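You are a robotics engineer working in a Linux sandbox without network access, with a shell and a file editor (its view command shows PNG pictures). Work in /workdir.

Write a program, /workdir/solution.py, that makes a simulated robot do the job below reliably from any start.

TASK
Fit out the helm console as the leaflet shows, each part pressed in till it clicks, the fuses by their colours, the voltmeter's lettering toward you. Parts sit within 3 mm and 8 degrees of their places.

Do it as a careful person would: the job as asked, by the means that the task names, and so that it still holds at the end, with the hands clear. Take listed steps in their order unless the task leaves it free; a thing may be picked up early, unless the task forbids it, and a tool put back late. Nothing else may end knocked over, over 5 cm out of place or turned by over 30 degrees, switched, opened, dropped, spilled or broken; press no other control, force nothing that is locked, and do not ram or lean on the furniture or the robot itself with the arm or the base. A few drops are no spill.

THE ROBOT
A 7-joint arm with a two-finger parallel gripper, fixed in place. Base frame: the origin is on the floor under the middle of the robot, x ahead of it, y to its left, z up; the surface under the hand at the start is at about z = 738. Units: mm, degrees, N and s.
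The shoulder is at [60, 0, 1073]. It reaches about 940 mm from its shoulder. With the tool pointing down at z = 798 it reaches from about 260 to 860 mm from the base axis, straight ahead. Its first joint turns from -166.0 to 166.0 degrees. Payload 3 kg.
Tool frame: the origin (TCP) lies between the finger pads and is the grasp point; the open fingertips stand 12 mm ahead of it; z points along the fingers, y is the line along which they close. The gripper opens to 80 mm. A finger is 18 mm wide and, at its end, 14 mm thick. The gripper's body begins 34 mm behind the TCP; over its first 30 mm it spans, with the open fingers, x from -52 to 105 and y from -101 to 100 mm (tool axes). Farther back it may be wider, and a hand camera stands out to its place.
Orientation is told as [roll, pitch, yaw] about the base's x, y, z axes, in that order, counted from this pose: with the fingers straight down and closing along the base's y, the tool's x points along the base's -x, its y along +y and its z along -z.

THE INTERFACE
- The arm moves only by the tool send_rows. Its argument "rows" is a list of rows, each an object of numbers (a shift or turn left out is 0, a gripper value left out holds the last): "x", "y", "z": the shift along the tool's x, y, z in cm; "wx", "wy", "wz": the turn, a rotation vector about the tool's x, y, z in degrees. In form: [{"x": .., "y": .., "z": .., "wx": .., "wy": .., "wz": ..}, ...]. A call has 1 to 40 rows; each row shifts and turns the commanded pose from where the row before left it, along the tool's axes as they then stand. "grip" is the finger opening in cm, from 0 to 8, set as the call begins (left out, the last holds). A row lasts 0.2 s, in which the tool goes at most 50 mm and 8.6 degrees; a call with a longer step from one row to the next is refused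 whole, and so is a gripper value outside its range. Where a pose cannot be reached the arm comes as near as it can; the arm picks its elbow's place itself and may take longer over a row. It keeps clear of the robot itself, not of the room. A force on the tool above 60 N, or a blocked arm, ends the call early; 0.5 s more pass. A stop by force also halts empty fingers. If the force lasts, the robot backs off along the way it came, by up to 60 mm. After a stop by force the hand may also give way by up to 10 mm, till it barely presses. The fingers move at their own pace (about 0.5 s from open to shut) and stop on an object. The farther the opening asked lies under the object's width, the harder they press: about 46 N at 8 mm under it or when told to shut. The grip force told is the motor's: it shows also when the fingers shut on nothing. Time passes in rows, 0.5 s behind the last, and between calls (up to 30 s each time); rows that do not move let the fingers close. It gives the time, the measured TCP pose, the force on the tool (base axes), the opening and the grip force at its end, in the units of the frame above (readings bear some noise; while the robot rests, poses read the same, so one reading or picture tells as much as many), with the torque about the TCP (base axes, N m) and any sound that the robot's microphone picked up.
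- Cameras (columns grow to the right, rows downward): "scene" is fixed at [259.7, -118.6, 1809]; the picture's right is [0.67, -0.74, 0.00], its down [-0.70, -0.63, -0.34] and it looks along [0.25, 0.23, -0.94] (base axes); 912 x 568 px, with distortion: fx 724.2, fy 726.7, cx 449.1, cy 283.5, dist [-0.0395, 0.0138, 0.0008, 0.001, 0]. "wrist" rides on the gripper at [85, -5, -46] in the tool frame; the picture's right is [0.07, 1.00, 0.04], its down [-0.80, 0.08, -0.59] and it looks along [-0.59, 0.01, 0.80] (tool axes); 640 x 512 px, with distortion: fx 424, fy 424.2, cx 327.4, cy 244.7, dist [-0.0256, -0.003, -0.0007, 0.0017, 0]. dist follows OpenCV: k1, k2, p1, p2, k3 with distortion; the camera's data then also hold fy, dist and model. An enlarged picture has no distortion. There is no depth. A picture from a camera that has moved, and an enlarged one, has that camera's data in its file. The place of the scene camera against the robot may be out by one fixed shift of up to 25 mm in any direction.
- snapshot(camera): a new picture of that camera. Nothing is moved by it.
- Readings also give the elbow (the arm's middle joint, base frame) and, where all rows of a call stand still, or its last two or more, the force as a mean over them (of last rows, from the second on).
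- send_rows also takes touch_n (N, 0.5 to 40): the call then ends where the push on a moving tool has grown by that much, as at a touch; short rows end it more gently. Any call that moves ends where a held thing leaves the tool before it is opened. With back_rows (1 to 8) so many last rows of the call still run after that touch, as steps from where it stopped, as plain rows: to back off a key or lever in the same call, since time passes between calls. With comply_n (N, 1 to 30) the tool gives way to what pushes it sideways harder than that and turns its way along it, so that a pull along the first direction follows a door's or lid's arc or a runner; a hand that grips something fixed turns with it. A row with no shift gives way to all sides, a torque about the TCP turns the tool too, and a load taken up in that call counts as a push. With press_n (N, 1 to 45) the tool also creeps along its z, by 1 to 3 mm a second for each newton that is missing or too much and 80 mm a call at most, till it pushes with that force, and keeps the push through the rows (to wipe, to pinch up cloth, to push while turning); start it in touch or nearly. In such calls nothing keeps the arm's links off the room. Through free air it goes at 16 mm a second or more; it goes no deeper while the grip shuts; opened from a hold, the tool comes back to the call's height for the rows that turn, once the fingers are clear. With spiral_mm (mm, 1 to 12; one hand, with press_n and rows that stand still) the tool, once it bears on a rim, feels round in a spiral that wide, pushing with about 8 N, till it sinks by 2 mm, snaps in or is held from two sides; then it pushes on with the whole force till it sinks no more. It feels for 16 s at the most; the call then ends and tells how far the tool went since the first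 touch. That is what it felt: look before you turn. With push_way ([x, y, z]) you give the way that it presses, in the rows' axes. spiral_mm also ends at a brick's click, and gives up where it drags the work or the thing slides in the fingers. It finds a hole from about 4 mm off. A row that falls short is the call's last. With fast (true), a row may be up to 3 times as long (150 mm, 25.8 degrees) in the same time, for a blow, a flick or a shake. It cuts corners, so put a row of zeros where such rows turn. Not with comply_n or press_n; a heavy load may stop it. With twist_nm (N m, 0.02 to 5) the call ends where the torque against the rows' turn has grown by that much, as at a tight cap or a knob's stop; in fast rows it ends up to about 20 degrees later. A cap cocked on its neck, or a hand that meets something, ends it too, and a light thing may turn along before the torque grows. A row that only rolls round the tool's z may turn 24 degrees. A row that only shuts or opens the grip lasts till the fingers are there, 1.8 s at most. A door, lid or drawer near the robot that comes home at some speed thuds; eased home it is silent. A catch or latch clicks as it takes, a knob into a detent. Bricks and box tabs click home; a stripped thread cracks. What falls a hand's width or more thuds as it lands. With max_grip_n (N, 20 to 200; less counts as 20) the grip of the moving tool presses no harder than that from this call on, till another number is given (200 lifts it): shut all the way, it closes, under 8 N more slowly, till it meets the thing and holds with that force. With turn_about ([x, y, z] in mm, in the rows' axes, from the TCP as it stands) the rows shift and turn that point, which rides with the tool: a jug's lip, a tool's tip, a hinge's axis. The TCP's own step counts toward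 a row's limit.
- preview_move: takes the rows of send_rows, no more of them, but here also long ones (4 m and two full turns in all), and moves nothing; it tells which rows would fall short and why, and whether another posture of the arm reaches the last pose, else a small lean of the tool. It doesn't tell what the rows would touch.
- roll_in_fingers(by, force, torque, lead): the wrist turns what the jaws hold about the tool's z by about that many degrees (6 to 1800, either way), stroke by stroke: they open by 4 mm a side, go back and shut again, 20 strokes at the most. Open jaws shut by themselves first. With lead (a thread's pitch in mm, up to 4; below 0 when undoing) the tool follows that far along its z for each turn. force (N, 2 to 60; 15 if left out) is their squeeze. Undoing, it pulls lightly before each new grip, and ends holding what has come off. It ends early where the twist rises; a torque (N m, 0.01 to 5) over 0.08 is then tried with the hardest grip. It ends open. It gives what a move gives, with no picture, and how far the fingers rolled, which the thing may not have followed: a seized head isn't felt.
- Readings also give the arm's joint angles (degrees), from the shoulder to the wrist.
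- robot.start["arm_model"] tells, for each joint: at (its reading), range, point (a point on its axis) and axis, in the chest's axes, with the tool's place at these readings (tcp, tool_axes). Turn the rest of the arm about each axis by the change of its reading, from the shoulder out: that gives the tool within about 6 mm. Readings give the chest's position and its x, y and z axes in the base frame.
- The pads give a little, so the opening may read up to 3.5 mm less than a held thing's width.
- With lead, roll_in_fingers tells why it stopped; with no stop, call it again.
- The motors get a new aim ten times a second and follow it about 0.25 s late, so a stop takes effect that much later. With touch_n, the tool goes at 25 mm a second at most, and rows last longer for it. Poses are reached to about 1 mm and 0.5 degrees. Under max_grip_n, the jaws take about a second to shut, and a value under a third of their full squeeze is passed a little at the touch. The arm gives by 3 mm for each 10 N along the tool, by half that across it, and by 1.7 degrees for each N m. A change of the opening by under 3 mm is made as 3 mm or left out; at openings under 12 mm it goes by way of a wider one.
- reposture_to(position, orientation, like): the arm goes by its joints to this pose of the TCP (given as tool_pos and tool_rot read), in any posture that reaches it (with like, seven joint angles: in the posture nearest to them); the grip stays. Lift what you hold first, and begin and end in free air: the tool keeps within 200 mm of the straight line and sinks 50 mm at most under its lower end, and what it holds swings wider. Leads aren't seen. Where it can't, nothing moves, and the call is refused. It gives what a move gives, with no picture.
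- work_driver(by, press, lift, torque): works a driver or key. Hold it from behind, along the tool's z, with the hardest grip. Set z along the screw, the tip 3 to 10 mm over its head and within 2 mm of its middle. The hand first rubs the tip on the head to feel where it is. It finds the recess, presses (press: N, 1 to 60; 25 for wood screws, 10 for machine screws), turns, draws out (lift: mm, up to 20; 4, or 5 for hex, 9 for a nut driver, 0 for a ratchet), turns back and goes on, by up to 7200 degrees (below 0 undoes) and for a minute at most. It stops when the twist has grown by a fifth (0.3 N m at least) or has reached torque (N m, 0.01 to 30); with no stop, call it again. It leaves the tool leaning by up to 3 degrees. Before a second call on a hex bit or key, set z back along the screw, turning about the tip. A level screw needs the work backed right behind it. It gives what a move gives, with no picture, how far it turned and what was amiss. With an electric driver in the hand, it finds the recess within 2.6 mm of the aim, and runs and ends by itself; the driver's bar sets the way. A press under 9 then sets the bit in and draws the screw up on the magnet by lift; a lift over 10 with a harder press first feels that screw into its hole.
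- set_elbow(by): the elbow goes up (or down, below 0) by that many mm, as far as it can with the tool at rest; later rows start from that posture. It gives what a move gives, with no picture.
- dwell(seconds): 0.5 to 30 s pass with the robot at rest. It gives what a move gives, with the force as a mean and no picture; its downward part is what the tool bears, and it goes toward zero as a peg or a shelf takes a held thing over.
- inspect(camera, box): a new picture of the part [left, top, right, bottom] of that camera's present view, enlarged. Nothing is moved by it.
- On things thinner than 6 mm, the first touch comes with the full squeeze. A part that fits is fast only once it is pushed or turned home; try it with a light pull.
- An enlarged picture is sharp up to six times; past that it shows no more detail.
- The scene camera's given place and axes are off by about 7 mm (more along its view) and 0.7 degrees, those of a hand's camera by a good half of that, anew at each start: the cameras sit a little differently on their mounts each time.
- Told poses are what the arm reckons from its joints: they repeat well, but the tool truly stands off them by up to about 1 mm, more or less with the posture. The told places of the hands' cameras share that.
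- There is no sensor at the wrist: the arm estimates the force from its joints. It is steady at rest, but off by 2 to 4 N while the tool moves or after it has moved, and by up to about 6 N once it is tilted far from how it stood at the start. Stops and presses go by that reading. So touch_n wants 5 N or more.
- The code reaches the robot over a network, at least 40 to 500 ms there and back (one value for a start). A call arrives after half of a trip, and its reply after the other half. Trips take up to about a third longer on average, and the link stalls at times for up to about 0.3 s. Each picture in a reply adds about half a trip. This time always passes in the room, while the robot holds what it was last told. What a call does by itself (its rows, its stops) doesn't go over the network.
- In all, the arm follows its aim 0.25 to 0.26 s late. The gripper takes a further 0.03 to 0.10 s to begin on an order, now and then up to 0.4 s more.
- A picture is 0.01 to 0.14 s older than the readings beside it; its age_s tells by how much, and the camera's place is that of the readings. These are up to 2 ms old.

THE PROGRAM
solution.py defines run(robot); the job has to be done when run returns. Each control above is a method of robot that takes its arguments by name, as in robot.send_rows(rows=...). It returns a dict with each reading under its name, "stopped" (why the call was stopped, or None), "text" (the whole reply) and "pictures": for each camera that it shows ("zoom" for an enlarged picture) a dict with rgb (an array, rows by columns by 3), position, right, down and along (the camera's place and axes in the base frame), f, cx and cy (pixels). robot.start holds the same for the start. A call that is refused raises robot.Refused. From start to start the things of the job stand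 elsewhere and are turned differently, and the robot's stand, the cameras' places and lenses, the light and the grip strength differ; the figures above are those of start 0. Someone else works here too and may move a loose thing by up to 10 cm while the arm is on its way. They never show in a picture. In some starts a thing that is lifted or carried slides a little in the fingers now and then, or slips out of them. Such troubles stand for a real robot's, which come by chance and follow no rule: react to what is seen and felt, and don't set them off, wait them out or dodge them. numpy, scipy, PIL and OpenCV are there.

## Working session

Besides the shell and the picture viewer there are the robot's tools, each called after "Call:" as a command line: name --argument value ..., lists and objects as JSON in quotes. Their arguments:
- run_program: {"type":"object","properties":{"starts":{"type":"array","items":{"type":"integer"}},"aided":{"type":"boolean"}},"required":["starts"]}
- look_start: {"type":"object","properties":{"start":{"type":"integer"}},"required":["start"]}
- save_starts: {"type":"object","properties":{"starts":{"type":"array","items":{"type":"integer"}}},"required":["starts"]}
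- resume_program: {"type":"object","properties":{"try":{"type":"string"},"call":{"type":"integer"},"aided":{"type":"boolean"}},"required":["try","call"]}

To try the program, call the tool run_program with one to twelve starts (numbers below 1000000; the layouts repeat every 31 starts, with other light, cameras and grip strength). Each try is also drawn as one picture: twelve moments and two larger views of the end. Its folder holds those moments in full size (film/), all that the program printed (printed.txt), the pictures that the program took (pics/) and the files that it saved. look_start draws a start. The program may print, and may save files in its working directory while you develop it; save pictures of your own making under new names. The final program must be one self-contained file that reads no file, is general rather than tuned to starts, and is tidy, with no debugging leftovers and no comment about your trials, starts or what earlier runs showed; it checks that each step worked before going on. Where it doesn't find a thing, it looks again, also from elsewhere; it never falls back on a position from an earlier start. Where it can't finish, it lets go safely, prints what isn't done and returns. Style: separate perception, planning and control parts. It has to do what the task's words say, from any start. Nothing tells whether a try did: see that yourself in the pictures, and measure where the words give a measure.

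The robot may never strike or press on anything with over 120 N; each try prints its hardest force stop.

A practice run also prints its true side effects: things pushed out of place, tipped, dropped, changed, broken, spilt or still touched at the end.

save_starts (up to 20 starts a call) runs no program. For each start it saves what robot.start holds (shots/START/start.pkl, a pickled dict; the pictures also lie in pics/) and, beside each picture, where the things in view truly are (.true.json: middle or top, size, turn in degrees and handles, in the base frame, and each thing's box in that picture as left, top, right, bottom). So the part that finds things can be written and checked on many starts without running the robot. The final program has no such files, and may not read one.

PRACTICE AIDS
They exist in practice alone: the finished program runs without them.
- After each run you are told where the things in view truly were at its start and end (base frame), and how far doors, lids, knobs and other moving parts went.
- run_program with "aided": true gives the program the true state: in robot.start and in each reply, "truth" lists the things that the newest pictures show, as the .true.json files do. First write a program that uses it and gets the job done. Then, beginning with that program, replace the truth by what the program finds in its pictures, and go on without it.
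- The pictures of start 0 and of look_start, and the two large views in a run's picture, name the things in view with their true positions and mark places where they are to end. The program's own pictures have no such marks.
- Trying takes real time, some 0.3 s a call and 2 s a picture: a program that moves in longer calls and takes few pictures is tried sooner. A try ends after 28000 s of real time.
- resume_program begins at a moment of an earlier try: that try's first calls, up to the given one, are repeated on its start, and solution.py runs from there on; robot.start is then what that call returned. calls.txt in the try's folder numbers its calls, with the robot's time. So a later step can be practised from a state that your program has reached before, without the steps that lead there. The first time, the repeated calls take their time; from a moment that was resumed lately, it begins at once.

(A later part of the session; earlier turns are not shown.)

Call:
run_program --starts '[247,248,249,250,251,252,253,254,255,256,257,258]'

```text
start 247: the program ran to its end; ended at 1695 s after 945 calls; force stops 0; side effects: none; picture: runs/045_start247/film.png
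truly, at the start (base frame, mm): lamp rocker middle [537.0, -116.0, 752.0], turned -79.0 degrees; lamp rocker middle [842.0, -48.0, 752.0], turned -134.0 degrees; lamp rocker middle [544.0, 123.0, 752.0], turned -158.0 degrees; horn rocker middle [853.0, -126.0, 752.0], turned 36.0 degrees; voltmeter middle [828.0, 276.0, 755.0], turned 72.0 degrees; power outlet barrel middle [718.0, -382.0, 760.0], turned -163.0 degrees; main switch grip middle [537.0, 300.0, 756.0], turned 178.0 degrees; cube relay middle [818.0, 24.0, 754.0], turned -73.0 degrees; cube relay middle [787.0, 198.0, 754.0], turned 105.0 degrees; terminal boot middle [560.0, 347.0, 750.0], turned 117.0 degrees; terminal boot middle [653.0, 262.0, 750.0], turned -79.0 degrees; blade fuse middle [731.0, -249.0, 743.0], turned 46.0 degrees; blade fuse middle [685.0, -297.0, 743.0], turned 137.0 degrees; blade fuse middle [664.0, -377.0, 743.0], turned -149.0 degrees; blade fuse middle [811.0, -217.0, 743.0], turned 69.0 degrees; blade fuse middle [563.0, -236.0, 755.0], turned 84.0 degrees
truly, at the end (base frame, mm): lamp rocker middle [641.0, 5.0, 775.0], turned 93.0 degrees; lamp rocker middle [643.0, -40.0, 775.0], turned 93.0 degrees; lamp rocker middle [638.0, 50.0, 775.0], turned 93.0 degrees; horn rocker middle [645.0, -85.0, 775.0], turned -87.0 degrees; voltmeter middle [697.0, 40.0, 776.0], turned -87.0 degrees; power outlet barrel middle [648.0, -147.0, 774.0], turned -10.0 degrees; main switch grip middle [696.0, -36.0, 797.0], turned -87.0 degrees; cube relay middle [764.0, -152.0, 798.0], turned -87.0 degrees; cube relay middle [762.0, -102.0, 798.0], turned -87.0 degrees; terminal boot middle [705.0, -104.0, 798.0], turned 33.0 degrees; terminal boot middle [707.0, -155.0, 798.0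], turned -164.0 degrees; blade fuse middle [758.0, -20.0, 794.0], turned 94.0 degrees; blade fuse middle [755.0, 27.0, 794.0], turned -87.0 degrees; blade fuse middle [757.0, 4.0, 794.0], turned -87.0 degrees; blade fuse middle [754.0, 51.0, 794.0], turned -87.0 degrees; blade fuse middle [759.0, -43.0, 794.0], turned -86.0 degrees
All parts are pressed home.

start 248: the program ran to its end; ended at 1495 s after 921 calls; force stops 0; side effects: none; picture: runs/045_start248/film.png
truly, at the start (base frame, mm): lamp rocker middle [387.0, 518.0, 749.0], turned 90.0 degrees; lamp rocker middle [510.0, 354.0, 749.0], turned -127.0 degrees; lamp rocker middle [591.0, 491.0, 749.0], turned -177.0 degrees; horn rocker middle [411.0, 105.0, 749.0], turned 39.0 degrees; voltmeter middle [383.0, 330.0, 751.0], turned 85.0 degrees; power outlet barrel middle [644.0, 395.0, 756.0], turned 62.0 degrees; main switch grip middle [706.0, 418.0, 753.0], turned 139.0 degrees; cube relay middle [394.0, 424.0, 751.0], turned -128.0 degrees; cube relay middle [470.0, 553.0, 751.0], turned 25.0 degrees; terminal boot middle [351.0, 109.0, 747.0], turned 36.0 degrees; terminal boot middle [496.0, 476.0, 747.0], turned 157.0 degrees; blade fuse middle [639.0, -160.0, 740.0], turned 179.0 degrees; blade fuse middle [642.0, -44.0, 740.0], turned 64.0 degrees; blade fuse middle [718.0, -207.0, 740.0], turned -55.0 degrees; blade fuse middle [594.0, -53.0, 740.0], turned 96.0 degrees; blade fuse middle [510.0, -40.0, 740.0], turned -167.0 degrees
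truly, at the end (base frame, mm): lamp rocker middle [482.0, 178.0, 771.0], turned 93.0 degrees; lamp rocker middle [480.0, 222.0, 771.0], turned 93.0 degrees; lamp rocker middle [485.0, 135.0, 771.0], turned 93.0 degrees; horn rocker middle [487.0, 92.0, 771.0], turned -87.0 degrees; voltmeter middle [537.0, 213.0, 772.0], turned -87.0 degrees; power outlet barrel middle [490.0, 31.0, 770.0], turned -26.0 degrees; main switch grip middle [536.0, 139.0, 792.0], turned -87.0 degrees; cube relay middle [600.0, 76.0, 794.0], turned -87.0 degrees; cube relay middle [603.0, 27.0, 794.0], turned -87.0 degrees; terminal boot middle [545.0, 73.0, 793.0], turned 101.0 degrees; terminal boot middle [547.0, 24.0, 793.0], turned -49.0 degrees; blade fuse middle [596.0, 155.0, 790.0], turned -87.0 degrees; blade fuse middle [593.0, 201.0, 790.0], turned -87.0 degrees; blade fuse middle [595.0, 178.0, 790.0], turned -87.0 degrees; blade fuse middle [592.0, 223.0, 790.0], turned -87.0 degrees; blade fuse middle [597.0, 133.0, 790.0], turned -87.0 degrees
All parts are pressed home.

start 249: the program ran to its end; ended at 1697 s after 940 calls; force stops 0; side effects: none; picture: runs/045_start249/film.png
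truly, at the start (base frame, mm): lamp rocker middle [729.0, 152.0, 758.0], turned 160.0 degrees; lamp rocker middle [655.0, 73.0, 758.0], turned -46.0 degrees; lamp rocker middle [748.0, 323.0, 758.0], turned -45.0 degrees; horn rocker middle [540.0, 154.0, 758.0], turned -40.0 degrees; voltmeter middle [467.0, 275.0, 761.0], turned -173.0 degrees; power outlet barrel middle [609.0, 326.0, 766.0], turned 67.0 degrees; main switch grip middle [416.0, -332.0, 762.0], turned -88.0 degrees; cube relay middle [679.0, 169.0, 760.0], turned -86.0 degrees; cube relay middle [697.0, 271.0, 760.0], turned -125.0 degrees; terminal boot middle [699.0, -310.0, 756.0], turned 128.0 degrees; terminal boot middle [442.0, -104.0, 756.0], turned 168.0 degrees; blade fuse middle [498.0, -393.0, 748.0], turned 130.0 degrees; blade fuse middle [703.0, -372.0, 748.0], turned -91.0 degrees; blade fuse middle [413.0, -424.0, 748.0], turned 1.0 degrees; blade fuse middle [541.0, -292.0, 748.0], turned 26.0 degrees; blade fuse middle [640.0, -350.0, 748.0], turned -119.0 degrees
truly, at the end (base frame, mm): lamp rocker middle [568.0, 14.0, 783.0], turned 85.0 degrees; lamp rocker middle [559.0, -81.0, 783.0], turned -95.0 degrees; lamp rocker middle [564.0, -34.0, 783.0], turned 85.0 degrees; horn rocker middle [555.0, -129.0, 783.0], turned -95.0 degrees; voltmeter middle [629.0, -5.0, 784.0], turned -95.0 degrees; power outlet barrel middle [548.0, -195.0, 781.0], turned -26.0 degrees; main switch grip middle [616.0, -86.0, 806.0], turned 84.0 degrees; cube relay middle [670.0, -218.0, 807.0], turned -96.0 degrees; cube relay middle [676.0, -165.0, 807.0], turned -96.0 degrees; terminal boot middle [614.0, -159.0, 807.0], turned -53.0 degrees; terminal boot middle [609.0, -213.0, 807.0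], turned 72.0 degrees; blade fuse middle [691.0, -3.0, 803.0], turned -95.0 degrees; blade fuse middle [688.0, -28.0, 803.0], turned -96.0 degrees; blade fuse middle [686.0, -53.0, 803.0], turned -95.0 degrees; blade fuse middle [683.0, -77.0, 803.0], turned 85.0 degrees; blade fuse middle [681.0, -102.0, 803.0], turned -95.0 degrees
All parts are pressed home.

start 250: the program ran to its end; ended at 1713 s after 975 calls; force stops 0; side effects: none; picture: runs/045_start250/film.png
truly, at the start (base frame, mm): lamp rocker middle [325.0, 828.0, 761.0], turned -163.0 degrees; lamp rocker middle [176.0, 618.0, 761.0], turned -84.0 degrees; lamp rocker middle [18.0, 600.0, 761.0], turned -91.0 degrees; horn rocker middle [331.0, 718.0, 761.0], turned -171.0 degrees; voltmeter middle [120.0, 531.0, 763.0], turned 24.0 degrees; power outlet barrel middle [256.0, 687.0, 769.0], turned -166.0 degrees; main switch grip middle [290.0, 343.0, 765.0], turned -133.0 degrees; cube relay middle [174.0, 402.0, 763.0], turned -71.0 degrees; cube relay middle [217.0, 567.0, 763.0], turned 108.0 degrees; terminal boot middle [327.0, 225.0, 759.0], turned 173.0 degrees; terminal boot middle [399.0, 201.0, 759.0], turned 93.0 degrees; blade fuse middle [436.0, 241.0, 751.0], turned -45.0 degrees; blade fuse middle [610.0, 357.0, 751.0], turned 14.0 degrees; blade fuse middle [609.0, 90.0, 751.0], turned -78.0 degrees; blade fuse middle [529.0, 288.0, 751.0], turned 0.0 degrees; blade fuse middle [568.0, 153.0, 751.0], turned 149.0 degrees
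truly, at the end (base frame, mm): lamp rocker middle [368.0, 402.0, 786.0], turned -38.0 degrees; lamp rocker middle [292.0, 462.0, 786.0], turned 141.0 degrees; lamp rocker middle [330.0, 432.0, 786.0], turned 142.0 degrees; horn rocker middle [406.0, 372.0, 786.0], turned -38.0 degrees; voltmeter middle [342.0, 503.0, 787.0], turned -38.0 degrees; power outlet barrel middle [459.0, 330.0, 784.0], turned 156.0 degrees; main switch grip middle [403.0, 448.0, 809.0], turned 142.0 degrees; cube relay middle [503.0, 455.0, 811.0], turned -38.0 degrees; cube relay middle [545.0, 422.0, 811.0], turned -39.0 degrees; terminal boot middle [464.0, 407.0, 810.0], turned 65.0 degrees; terminal boot middle [507.0, 373.0, 810.0], turned -64.0 degrees; blade fuse middle [433.0, 510.0, 805.0], turned -39.0 degrees; blade fuse middle [394.0, 541.0, 806.0], turned -38.0 degrees; blade fuse middle [414.0, 526.0, 806.0], turned -38.0 degrees; blade fuse middle [374.0, 557.0, 806.0], turned -38.0 degrees; blade fuse middle [453.0, 494.0, 806.0], turned -38.0 degrees
All parts are pressed home.

start 251: the program ran to its end; ended at 1398 s after 883 calls; force stops 0; side effects: none; picture: runs/045_start251/film.png
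truly, at the start (base frame, mm): lamp rocker middle [689.0, 454.0, 743.0], turned -47.0 degrees; lamp rocker middle [381.0, 273.0, 743.0], turned -98.0 degrees; lamp rocker middle [639.0, 329.0, 743.0], turned -122.0 degrees; horn rocker middle [333.0, 455.0, 743.0], turned -176.0 degrees; voltmeter middle [416.0, -222.0, 746.0], turned 132.0 degrees; power outlet barrel middle [627.0, 191.0, 751.0], turned -150.0 degrees; main switch grip middle [589.0, 489.0, 747.0], turned 82.0 degrees; cube relay middle [479.0, 365.0, 745.0], turned 90.0 degrees; cube relay middle [396.0, 356.0, 745.0], turned 13.0 degrees; terminal boot middle [534.0, 391.0, 741.0], turned 104.0 degrees; terminal boot middle [446.0, -115.0, 741.0], turned 78.0 degrees; blade fuse middle [318.0, -219.0, 734.0], turned -78.0 degrees; blade fuse middle [490.0, -102.0, 734.0], turned -146.0 degrees; blade fuse middle [569.0, -279.0, 734.0], turned 77.0 degrees; blade fuse middle [496.0, -201.0, 746.0], turned 88.0 degrees; blade fuse middle [360.0, -233.0, 734.0], turned 118.0 degrees
truly, at the end (base frame, mm): lamp rocker middle [446.0, 82.0, 766.0], turned 92.0 degrees; lamp rocker middle [444.0, 127.0, 766.0], turned -88.0 degrees; lamp rocker middle [443.0, 171.0, 766.0], turned 92.0 degrees; horn rocker middle [448.0, 37.0, 766.0], turned -88.0 degrees; voltmeter middle [501.0, 161.0, 767.0], turned -88.0 degrees; power outlet barrel middle [450.0, -25.0, 765.0], turned -25.0 degrees; main switch grip middle [499.0, 85.0, 788.0], turned 92.0 degrees; cube relay middle [564.0, 19.0, 789.0], turned -88.0 degrees; cube relay middle [566.0, -31.0, 789.0], turned -88.0 degrees; terminal boot middle [507.0, 17.0, 789.0], turned -72.0 degrees; terminal boot middle [509.0, -34.0, 789.0], turned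 -161.0 degrees; blade fuse middle [558.0, 171.0, 785.0], turned -88.0 degrees; blade fuse middle [559.0, 147.0, 785.0], turned -87.0 degrees; blade fuse middle [560.0, 124.0, 785.0], turned -88.0 degrees; blade fuse middle [561.0, 101.0, 785.0], turned -88.0 degrees; blade fuse middle [562.0, 78.0, 785.0], turned -88.0 degrees
green fuse: the part slipped out of the fingers
black relay: the arm stopped on its way: the held thing left the tool; the commanded pose is now the measured one
red switch grip: from close by, the part is not as it was seen
black rocker: the part slipped out of the fingers
All parts are pressed home.

start 252: the program ran to its end; ended at 1558 s after 950 calls; force stops 0; side effects: none; picture: runs/045_start252/film.png
truly, at the start (base frame, mm): lamp rocker middle [489.0, 198.0, 754.0], turned -140.0 degrees; lamp rocker middle [517.0, 426.0, 754.0], turned -96.0 degrees; lamp rocker middle [602.0, 372.0, 754.0], turned -133.0 degrees; horn rocker middle [877.0, 339.0, 754.0], turned -123.0 degrees; voltmeter middle [709.0, -352.0, 757.0], turned 85.0 degrees; power outlet barrel middle [764.0, 247.0, 762.0], turned -39.0 degrees; main switch grip middle [452.0, 470.0, 758.0], turned 78.0 degrees; cube relay middle [461.0, 268.0, 756.0], turned 155.0 degrees; cube relay middle [532.0, -133.0, 756.0], turned -23.0 degrees; terminal boot middle [667.0, 386.0, 752.0], turned 175.0 degrees; terminal boot middle [767.0, 399.0, 752.0], turned -140.0 degrees; blade fuse middle [753.0, -280.0, 744.0], turned 101.0 degrees; blade fuse middle [717.0, -160.0, 744.0], turned 7.0 degrees; blade fuse middle [519.0, -188.0, 744.0], turned 95.0 degrees; blade fuse middle [788.0, -167.0, 744.0], turned 134.0 degrees; blade fuse middle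 [812.0, -217.0, 744.0], turned 170.0 degrees
truly, at the end (base frame, mm): lamp rocker middle [572.0, 76.0, 778.0], turned 91.0 degrees; lamp rocker middle [571.0, 122.0, 778.0], turned -89.0 degrees; lamp rocker middle [570.0, 168.0, 778.0], turned 91.0 degrees; horn rocker middle [573.0, 29.0, 778.0], turned -89.0 degrees; voltmeter middle [631.0, 156.0, 779.0], turned -89.0 degrees; power outlet barrel middle [574.0, -35.0, 776.0], turned 145.0 degrees; main switch grip middle [627.0, 78.0, 800.0], turned -89.0 degrees; cube relay middle [693.0, 8.0, 802.0], turned -89.0 degrees; cube relay middle [694.0, -44.0, 802.0], turned -89.0 degrees; terminal boot middle [634.0, 7.0, 801.0], turned 86.0 degrees; terminal boot middle [635.0, -45.0, 801.0], turned -172.0 degrees; blade fuse middle [691.0, 93.0, 797.0], turned -89.0 degrees; blade fuse middle [690.0, 142.0, 797.0], turned -89.0 degrees; blade fuse middle [691.0, 118.0, 797.0], turned -89.0 degrees; blade fuse middle [690.0, 166.0, 797.0], turned -88.0 degrees; blade fuse middle [692.0, 69.0, 797.0], turned -89.0 degrees
All parts are pressed home.

start 253: the program ran to its end; ended at 1714 s after 956 calls; force stops 0; side effects: none; picture: runs/045_start253/film.png
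truly, at the start (base frame, mm): lamp rocker middle [588.0, 415.0, 760.0], turned -128.0 degrees; lamp rocker middle [776.0, 181.0, 760.0], turned -118.0 degrees; lamp rocker middle [642.0, 313.0, 760.0], turned 119.0 degrees; horn rocker middle [804.0, -311.0, 760.0], turned 96.0 degrees; voltmeter middle [633.0, 235.0, 763.0], turned 9.0 degrees; power outlet barrel middle [491.0, 276.0, 768.0], turned 153.0 degrees; main switch grip middle [810.0, 239.0, 764.0], turned -74.0 degrees; cube relay middle [481.0, 197.0, 762.0], turned 19.0 degrees; cube relay middle [644.0, 499.0, 762.0], turned 85.0 degrees; terminal boot middle [761.0, 418.0, 759.0], turned -69.0 degrees; terminal boot middle [791.0, -203.0, 759.0], turned 11.0 degrees; blade fuse middle [718.0, -286.0, 763.0], turned 83.0 degrees; blade fuse middle [786.0, -105.0, 751.0], turned -108.0 degrees; blade fuse middle [611.0, -297.0, 751.0], turned -29.0 degrees; blade fuse middle [739.0, -142.0, 751.0], turned -28.0 degrees; blade fuse middle [519.0, -109.0, 751.0], turned -154.0 degrees
truly, at the end (base frame, mm): lamp rocker middle [568.0, 100.0, 783.0], turned -85.0 degrees; lamp rocker middle [571.0, 57.0, 783.0], turned 95.0 degrees; lamp rocker middle [564.0, 143.0, 783.0], turned 95.0 degrees; horn rocker middle [575.0, 14.0, 783.0], turned -85.0 degrees; voltmeter middle [621.0, 135.0, 783.0], turned -85.0 degrees; power outlet barrel middle [580.0, -45.0, 781.0], turned -20.0 degrees; main switch grip middle [622.0, 62.0, 804.0], turned -85.0 degrees; cube relay middle [692.0, -46.0, 805.0], turned -85.0 degrees; cube relay middle [688.0, 2.0, 805.0], turned -85.0 degrees; terminal boot middle [633.0, -2.0, 804.0], turned 84.0 degrees; terminal boot middle [637.0, -51.0, 804.0], turned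 -168.0 degrees; blade fuse middle [680.0, 81.0, 801.0], turned -85.0 degrees; blade fuse middle [677.0, 125.0, 801.0], turned -85.0 degrees; blade fuse middle [678.0, 103.0, 801.0], turned -85.0 degrees; blade fuse middle [675.0, 148.0, 801.0], turned -85.0 degrees; blade fuse middle [682.0, 58.0, 801.0], turned -85.0 degrees
yellow fuse: there is no room for the hand
blue fuse: from close by, the part is not as it was seen
All parts are pressed home.

start 254: the program ran to its end; ended at 1368 s after 722 calls; force stops 0; side effects: none; picture: runs/045_start254/film.png
truly, at the start (base frame, mm): lamp rocker middle [354.0, 743.0, 745.0], turned 153.0 degrees; lamp rocker middle [340.0, 634.0, 745.0], turned 135.0 degrees; lamp rocker middle [299.0, 327.0, 745.0], turned 43.0 degrees; horn rocker middle [505.0, 574.0, 745.0], turned -76.0 degrees; voltmeter middle [426.0, 640.0, 748.0], turned -99.0 degrees; power outlet barrel middle [408.0, 811.0, 754.0], turned -58.0 degrees; main switch grip middle [484.0, 137.0, 749.0], turned -127.0 degrees; cube relay middle [155.0, 625.0, 747.0], turned -150.0 degrees; cube relay middle [213.0, 375.0, 747.0], turned -164.0 degrees; terminal boot middle [728.0, 18.0, 743.0], turned -67.0 degrees; terminal boot middle [585.0, 476.0, 743.0], turned 87.0 degrees; blade fuse middle [731.0, 215.0, 735.0], turned -52.0 degrees; blade fuse middle [694.0, 322.0, 735.0], turned -81.0 degrees; blade fuse middle [612.0, 55.0, 735.0], turned 81.0 degrees; blade fuse middle [581.0, 232.0, 735.0], turned 94.0 degrees; blade fuse middle [556.0, 93.0, 735.0], turned -26.0 degrees
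truly, at the end (base frame, mm): lamp rocker middle [354.0, 743.0, 745.0], turned 153.0 degrees; lamp rocker middle [340.0, 634.0, 745.0], turned 135.0 degrees; lamp rocker middle [299.0, 327.0, 745.0], turned 43.0 degrees; horn rocker middle [505.0, 574.0, 745.0], turned -76.0 degrees; voltmeter middle [426.0, 640.0, 748.0], turned -99.0 degrees; power outlet barrel middle [408.0, 811.0, 754.0], turned -58.0 degrees; main switch grip middle [484.0, 137.0, 749.0], turned -127.0 degrees; cube relay middle [155.0, 625.0, 747.0], turned -150.0 degrees; cube relay middle [213.0, 375.0, 747.0], turned -164.0 degrees; terminal boot middle [728.0, 18.0, 743.0], turned -67.0 degrees; terminal boot middle [585.0, 476.0, 743.0], turned 87.0 degrees; blade fuse middle [522.0, 431.0, 791.0], turned -51.0 degrees; blade fuse middle [267.0, 518.0, 735.0], turned -100.0 degrees; blade fuse middle [506.0, 451.0, 792.0], turned -52.0 degrees; blade fuse middle [474.0, 491.0, 792.0], turned -51.0 degrees; blade fuse middle [538.0, 410.0, 791.0], turned -52.0 degrees
Not fitted: blue fuse, clear cover, black relay, black relay, red switch grip, black voltmeter, red boot, black boot, black rocker, black rocker, black rocker, red rocker, black outlet

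start 255: the program ran to its end; ended at 1528 s after 892 calls; force stops 0; side effects: none; picture: runs/045_start255/film.png
truly, at the start (base frame, mm): lamp rocker middle [-14.0, 629.0, 747.0], turned -42.0 degrees; lamp rocker middle [363.0, 662.0, 747.0], turned -18.0 degrees; lamp rocker middle [570.0, 145.0, 747.0], turned -33.0 degrees; horn rocker middle [45.0, 815.0, 747.0], turned 73.0 degrees; voltmeter middle [184.0, 692.0, 750.0], turned 21.0 degrees; power outlet barrel middle [71.0, 731.0, 756.0], turned 61.0 degrees; main switch grip middle [284.0, 694.0, 752.0], turned -60.0 degrees; cube relay middle [162.0, 755.0, 750.0], turned -163.0 degrees; cube relay middle [190.0, 608.0, 750.0], turned 46.0 degrees; terminal boot middle [553.0, 264.0, 746.0], turned 154.0 degrees; terminal boot middle [139.0, 483.0, 746.0], turned 42.0 degrees; blade fuse middle [510.0, 224.0, 738.0], turned -91.0 degrees; blade fuse middle [301.0, 272.0, 738.0], turned -78.0 degrees; blade fuse middle [450.0, 313.0, 738.0], turned -176.0 degrees; blade fuse middle [622.0, 378.0, 738.0], turned -67.0 degrees; blade fuse middle [376.0, 185.0, 738.0], turned -135.0 degrees
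truly, at the end (base frame, mm): lamp rocker middle [260.0, 500.0, 771.0], turned 140.0 degrees; lamp rocker middle [295.0, 470.0, 771.0], turned 140.0 degrees; lamp rocker middle [225.0, 530.0, 771.0], turned 140.0 degrees; horn rocker middle [330.0, 441.0, 771.0], turned -40.0 degrees; voltmeter middle [273.0, 567.0, 772.0], turned -40.0 degrees; power outlet barrel middle [380.0, 399.0, 770.0], turned 21.0 degrees; main switch grip middle [330.0, 513.0, 794.0], turned -40.0 degrees; cube relay middle [425.0, 517.0, 795.0], turned -40.0 degrees; cube relay middle [465.0, 484.0, 795.0], turned -40.0 degrees; terminal boot middle [387.0, 472.0, 795.0], turned 83.0 degrees; terminal boot middle [427.0, 438.0, 795.0], turned -87.0 degrees; blade fuse middle [360.0, 571.0, 791.0], turned -40.0 degrees; blade fuse middle [323.0, 602.0, 791.0], turned -40.0 degrees; blade fuse middle [342.0, 587.0, 791.0], turned -40.0 degrees; blade fuse middle [306.0, 618.0, 791.0], turned -40.0 degrees; blade fuse middle [379.0, 556.0, 791.0], turned -40.0 degrees
All parts are pressed home.

start 256: the program ran to its end; ended at 1903 s after 1010 calls; force stops 0; side effects: none; picture: runs/045_start256/film.png
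truly, at the start (base frame, mm): lamp rocker middle [479.0, 562.0, 747.0], turned 174.0 degrees; lamp rocker middle [330.0, 779.0, 747.0], turned 25.0 degrees; lamp rocker middle [288.0, 667.0, 747.0], turned -28.0 degrees; horn rocker middle [345.0, 529.0, 747.0], turned -53.0 degrees; voltmeter middle [465.0, 684.0, 749.0], turned 80.0 degrees; power outlet barrel middle [259.0, 601.0, 755.0], turned -21.0 degrees; main switch grip middle [538.0, 728.0, 751.0], turned -167.0 degrees; cube relay middle [297.0, 474.0, 749.0], turned -122.0 degrees; cube relay middle [559.0, 618.0, 749.0], turned -102.0 degrees; terminal boot middle [874.0, 253.0, 745.0], turned -107.0 degrees; terminal boot middle [486.0, 238.0, 745.0], turned -19.0 degrees; blade fuse middle [810.0, 213.0, 737.0], turned -81.0 degrees; blade fuse middle [559.0, 207.0, 737.0], turned 155.0 degrees; blade fuse middle [724.0, 92.0, 737.0], turned 86.0 degrees; blade fuse middle [792.0, 310.0, 737.0], turned 43.0 degrees; blade fuse middle [649.0, 167.0, 737.0], turned 170.0 degrees
truly, at the end (base frame, mm): lamp rocker middle [528.0, 388.0, 771.0], turned -52.0 degrees; lamp rocker middle [498.0, 426.0, 771.0], turned 128.0 degrees; lamp rocker middle [468.0, 464.0, 771.0], turned 128.0 degrees; horn rocker middle [557.0, 350.0, 771.0], turned -52.0 degrees; voltmeter middle [526.0, 492.0, 772.0], turned -52.0 degrees; power outlet barrel middle [599.0, 297.0, 770.0], turned -164.0 degrees; main switch grip middle [572.0, 424.0, 795.0], turned 127.0 degrees; cube relay middle [670.0, 408.0, 796.0], turned -52.0 degrees; cube relay middle [704.0, 365.0, 796.0], turned -52.0 degrees; terminal boot middle [622.0, 370.0, 796.0], turned 79.0 degrees; terminal boot middle [655.0, 327.0, 796.0], turned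 -96.0 degrees; blade fuse middle [616.0, 477.0, 792.0], turned -52.0 degrees; blade fuse middle [585.0, 517.0, 791.0], turned -53.0 degrees; blade fuse middle [600.0, 497.0, 792.0], turned -52.0 degrees; blade fuse middle [569.0, 537.0, 792.0], turned -52.0 degrees; blade fuse middle [631.0, 457.0, 792.0], turned -52.0 degrees
red fuse: the arm stopped on its way: the held thing left the tool; the commanded pose is now the measured one
All parts are pressed home.

start 257: the program ran to its end; ended at 1628 s after 873 calls; force stops 0; side effects: none; picture: runs/045_start257/film.png
truly, at the start (base frame, mm): lamp rocker middle [668.0, 315.0, 744.0], turned -93.0 degrees; lamp rocker middle [397.0, 207.0, 744.0], turned -48.0 degrees; lamp rocker middle [671.0, 406.0, 744.0], turned -177.0 degrees; horn rocker middle [509.0, -407.0, 744.0], turned -57.0 degrees; voltmeter middle [718.0, 183.0, 747.0], turned -26.0 degrees; power outlet barrel middle [457.0, 270.0, 753.0], turned -82.0 degrees; main switch grip middle [842.0, 253.0, 749.0], turned 6.0 degrees; cube relay middle [417.0, -125.0, 747.0], turned 106.0 degrees; cube relay middle [404.0, -10.0, 747.0], turned -55.0 degrees; terminal boot middle [550.0, 294.0, 742.0], turned -133.0 degrees; terminal boot middle [732.0, 321.0, 742.0], turned -19.0 degrees; blade fuse middle [358.0, -295.0, 734.0], turned -31.0 degrees; blade fuse middle [431.0, -187.0, 734.0], turned 2.0 degrees; blade fuse middle [381.0, -344.0, 734.0], turned -73.0 degrees; blade fuse middle [710.0, -194.0, 734.0], turned 56.0 degrees; blade fuse middle [575.0, -326.0, 734.0], turned -177.0 degrees
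truly, at the end (base frame, mm): lamp rocker middle [511.0, 86.0, 770.0], turned 84.0 degrees; lamp rocker middle [516.0, 134.0, 770.0], turned -96.0 degrees; lamp rocker middle [506.0, 37.0, 770.0], turned 84.0 degrees; horn rocker middle [500.0, -12.0, 770.0], turned -96.0 degrees; voltmeter middle [578.0, 114.0, 771.0], turned -96.0 degrees; power outlet barrel middle [493.0, -80.0, 768.0], turned 92.0 degrees; main switch grip middle [564.0, 32.0, 794.0], turned -96.0 degrees; cube relay middle [624.0, -50.0, 795.0], turned -96.0 degrees; cube relay middle [618.0, -105.0, 795.0], turned -96.0 degrees; terminal boot middle [561.0, -43.0, 795.0], turned 131.0 degrees; terminal boot middle [555.0, -98.0, 795.0], turned 154.0 degrees; blade fuse middle [633.0, 39.0, 790.0], turned -96.0 degrees; blade fuse middle [639.0, 90.0, 790.0], turned -95.0 degrees; blade fuse middle [636.0, 65.0, 790.0], turned -96.0 degrees; blade fuse middle [642.0, 115.0, 790.0], turned -96.0 degrees; blade fuse middle [630.0, 14.0, 790.0], turned -96.0 degrees
black relay: there is no room for the hand
All parts are pressed home.

start 258: the program ran to its end; ended at 1708 s after 947 calls; force stops 0; side effects: none; picture: runs/045_start258/film.png
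truly, at the start (base frame, mm): lamp rocker middle [651.0, 318.0, 749.0], turned -96.0 degrees; lamp rocker middle [28.0, 668.0, 749.0], turned -131.0 degrees; lamp rocker middle [213.0, 463.0, 749.0], turned 126.0 degrees; horn rocker middle [138.0, 562.0, 749.0], turned 173.0 degrees; voltmeter middle [206.0, 780.0, 752.0], turned 139.0 degrees; power outlet barrel middle [257.0, 599.0, 757.0], turned 71.0 degrees; main switch grip middle [504.0, 251.0, 753.0], turned 84.0 degrees; cube relay middle [302.0, 697.0, 751.0], turned -70.0 degrees; cube relay middle [196.0, 720.0, 751.0], turned 113.0 degrees; terminal boot middle [329.0, 651.0, 747.0], turned -5.0 degrees; terminal boot middle [129.0, 655.0, 747.0], turned 172.0 degrees; blade fuse middle [742.0, 316.0, 740.0], turned 88.0 degrees; blade fuse middle [600.0, 343.0, 740.0], turned 118.0 degrees; blade fuse middle [486.0, 118.0, 740.0], turned -175.0 degrees; blade fuse middle [378.0, 209.0, 740.0], turned -64.0 degrees; blade fuse middle [559.0, 211.0, 740.0], turned -108.0 degrees
truly, at the end (base frame, mm): lamp rocker middle [331.0, 445.0, 772.0], turned -43.0 degrees; lamp rocker middle [298.0, 476.0, 772.0], turned 137.0 degrees; lamp rocker middle [364.0, 414.0, 772.0], turned 136.0 degrees; horn rocker middle [396.0, 383.0, 772.0], turned -43.0 degrees; voltmeter middle [347.0, 510.0, 773.0], turned -43.0 degrees; power outlet barrel middle [442.0, 341.0, 771.0], turned -61.0 degrees; main switch grip middle [400.0, 454.0, 794.0], turned -43.0 degrees; cube relay middle [530.0, 418.0, 796.0], turned -43.0 degrees; cube relay middle [492.0, 453.0, 796.0], turned -43.0 degrees; terminal boot middle [453.0, 411.0, 795.0], turned 160.0 degrees; terminal boot middle [490.0, 376.0, 795.0], turned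 43.0 degrees; blade fuse middle [381.0, 557.0, 791.0], turned -43.0 degrees; blade fuse middle [398.0, 541.0, 791.0], turned -43.0 degrees; blade fuse middle [415.0, 526.0, 792.0], turned -43.0 degrees; blade fuse middle [432.0, 509.0, 791.0], turned -43.0 degrees; blade fuse middle [450.0, 493.0, 791.0], turned -44.0 degrees
red fuse: from close by, the part is not as it was seen
black rocker: the grasp missed
All parts are pressed home.
```

```bash
cd /workdir; md5sum solution.py; ls runs | tail -14; ls runs/045_start254; cat runs/045_start254/printed.txt; tail -60 runs/045_start254/calls.txt | cut -c1-200
```

```text
fef80503df5448e64ea4f68bf8388937  solution.py
044_start245
044_start246
045_start247
045_start248
045_start249
045_start250
045_start251
045_start252
045_start253
045_start254
045_start255
045_start256
045_start257
045_start258
calls.txt
film
film.png
pics
printed.txt
solution.py
Not fitted: blue fuse, clear cover, black relay, black relay, red switch grip, black voltmeter, red boot, black boot, black rocker, black rocker, black rocker, red rocker, black outlet
663 1250.9 s inspect
664 1252.5 s snapshot
665 1256.5 s send_rows
666 1259.2 s send_rows
667 1260.6 s send_rows
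668 1264.1 s send_rows
669 1265.6 s send_rows
670 1268.1 s send_rows
671 1270.4 s reposture_to
672 1270.9 s snapshot
673 1271.6 s inspect
674 1273.1 s send_rows
675 1275.6 s send_rows
676 1278.3 s send_rows
677 1278.7 s inspect
678 1280.8 s send_rows
679 1282.3 s send_rows
680 1282.7 s inspect
681 1284.5 s send_rows
682 1287.8 s send_rows
683 1289.2 s reposture_to
684 1293.9 s reposture_to
685 1294.4 s snapshot
686 1295.0 s inspect
687 1299.1 s send_rows
688 1301.9 s send_rows
689 1303.5 s send_rows
690 1305.0 s send_rows
691 1306.5 s send_rows
692 1307.8 s send_rows
693 1309.9 s send_rows
694 1311.6 s send_rows
695 1313.1 s send_rows
696 1314.8 s send_rows
697 1316.3 s send_rows
698 1318.0 s send_rows
699 1320.1 s send_rows
700 1322.5 s send_rows
701 1326.0 s send_rows
702 1327.4 s send_rows
703 1328.7 s send_rows
704 1330.8 s reposture_to
705 1331.2 s snapshot
706 1334.9 s send_rows
707 1337.9 s send_rows
708 1339.6 s send_rows
709 1341.3 s send_rows
710 1343.1 s send_rows
711 1344.8 s send_rows
712 1346.3 s send_rows
713 1348.2 s send_rows
714 1349.8 s send_rows
715 1351.5 s send_rows
716 1353.2 s send_rows
717 1354.7 s send_rows
718 1359.1 s send_rows
719 1360.5 s send_rows
720 1364.2 s send_rows
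721 1367.2 s reposture_to
722 1367.6 s snapshot
```

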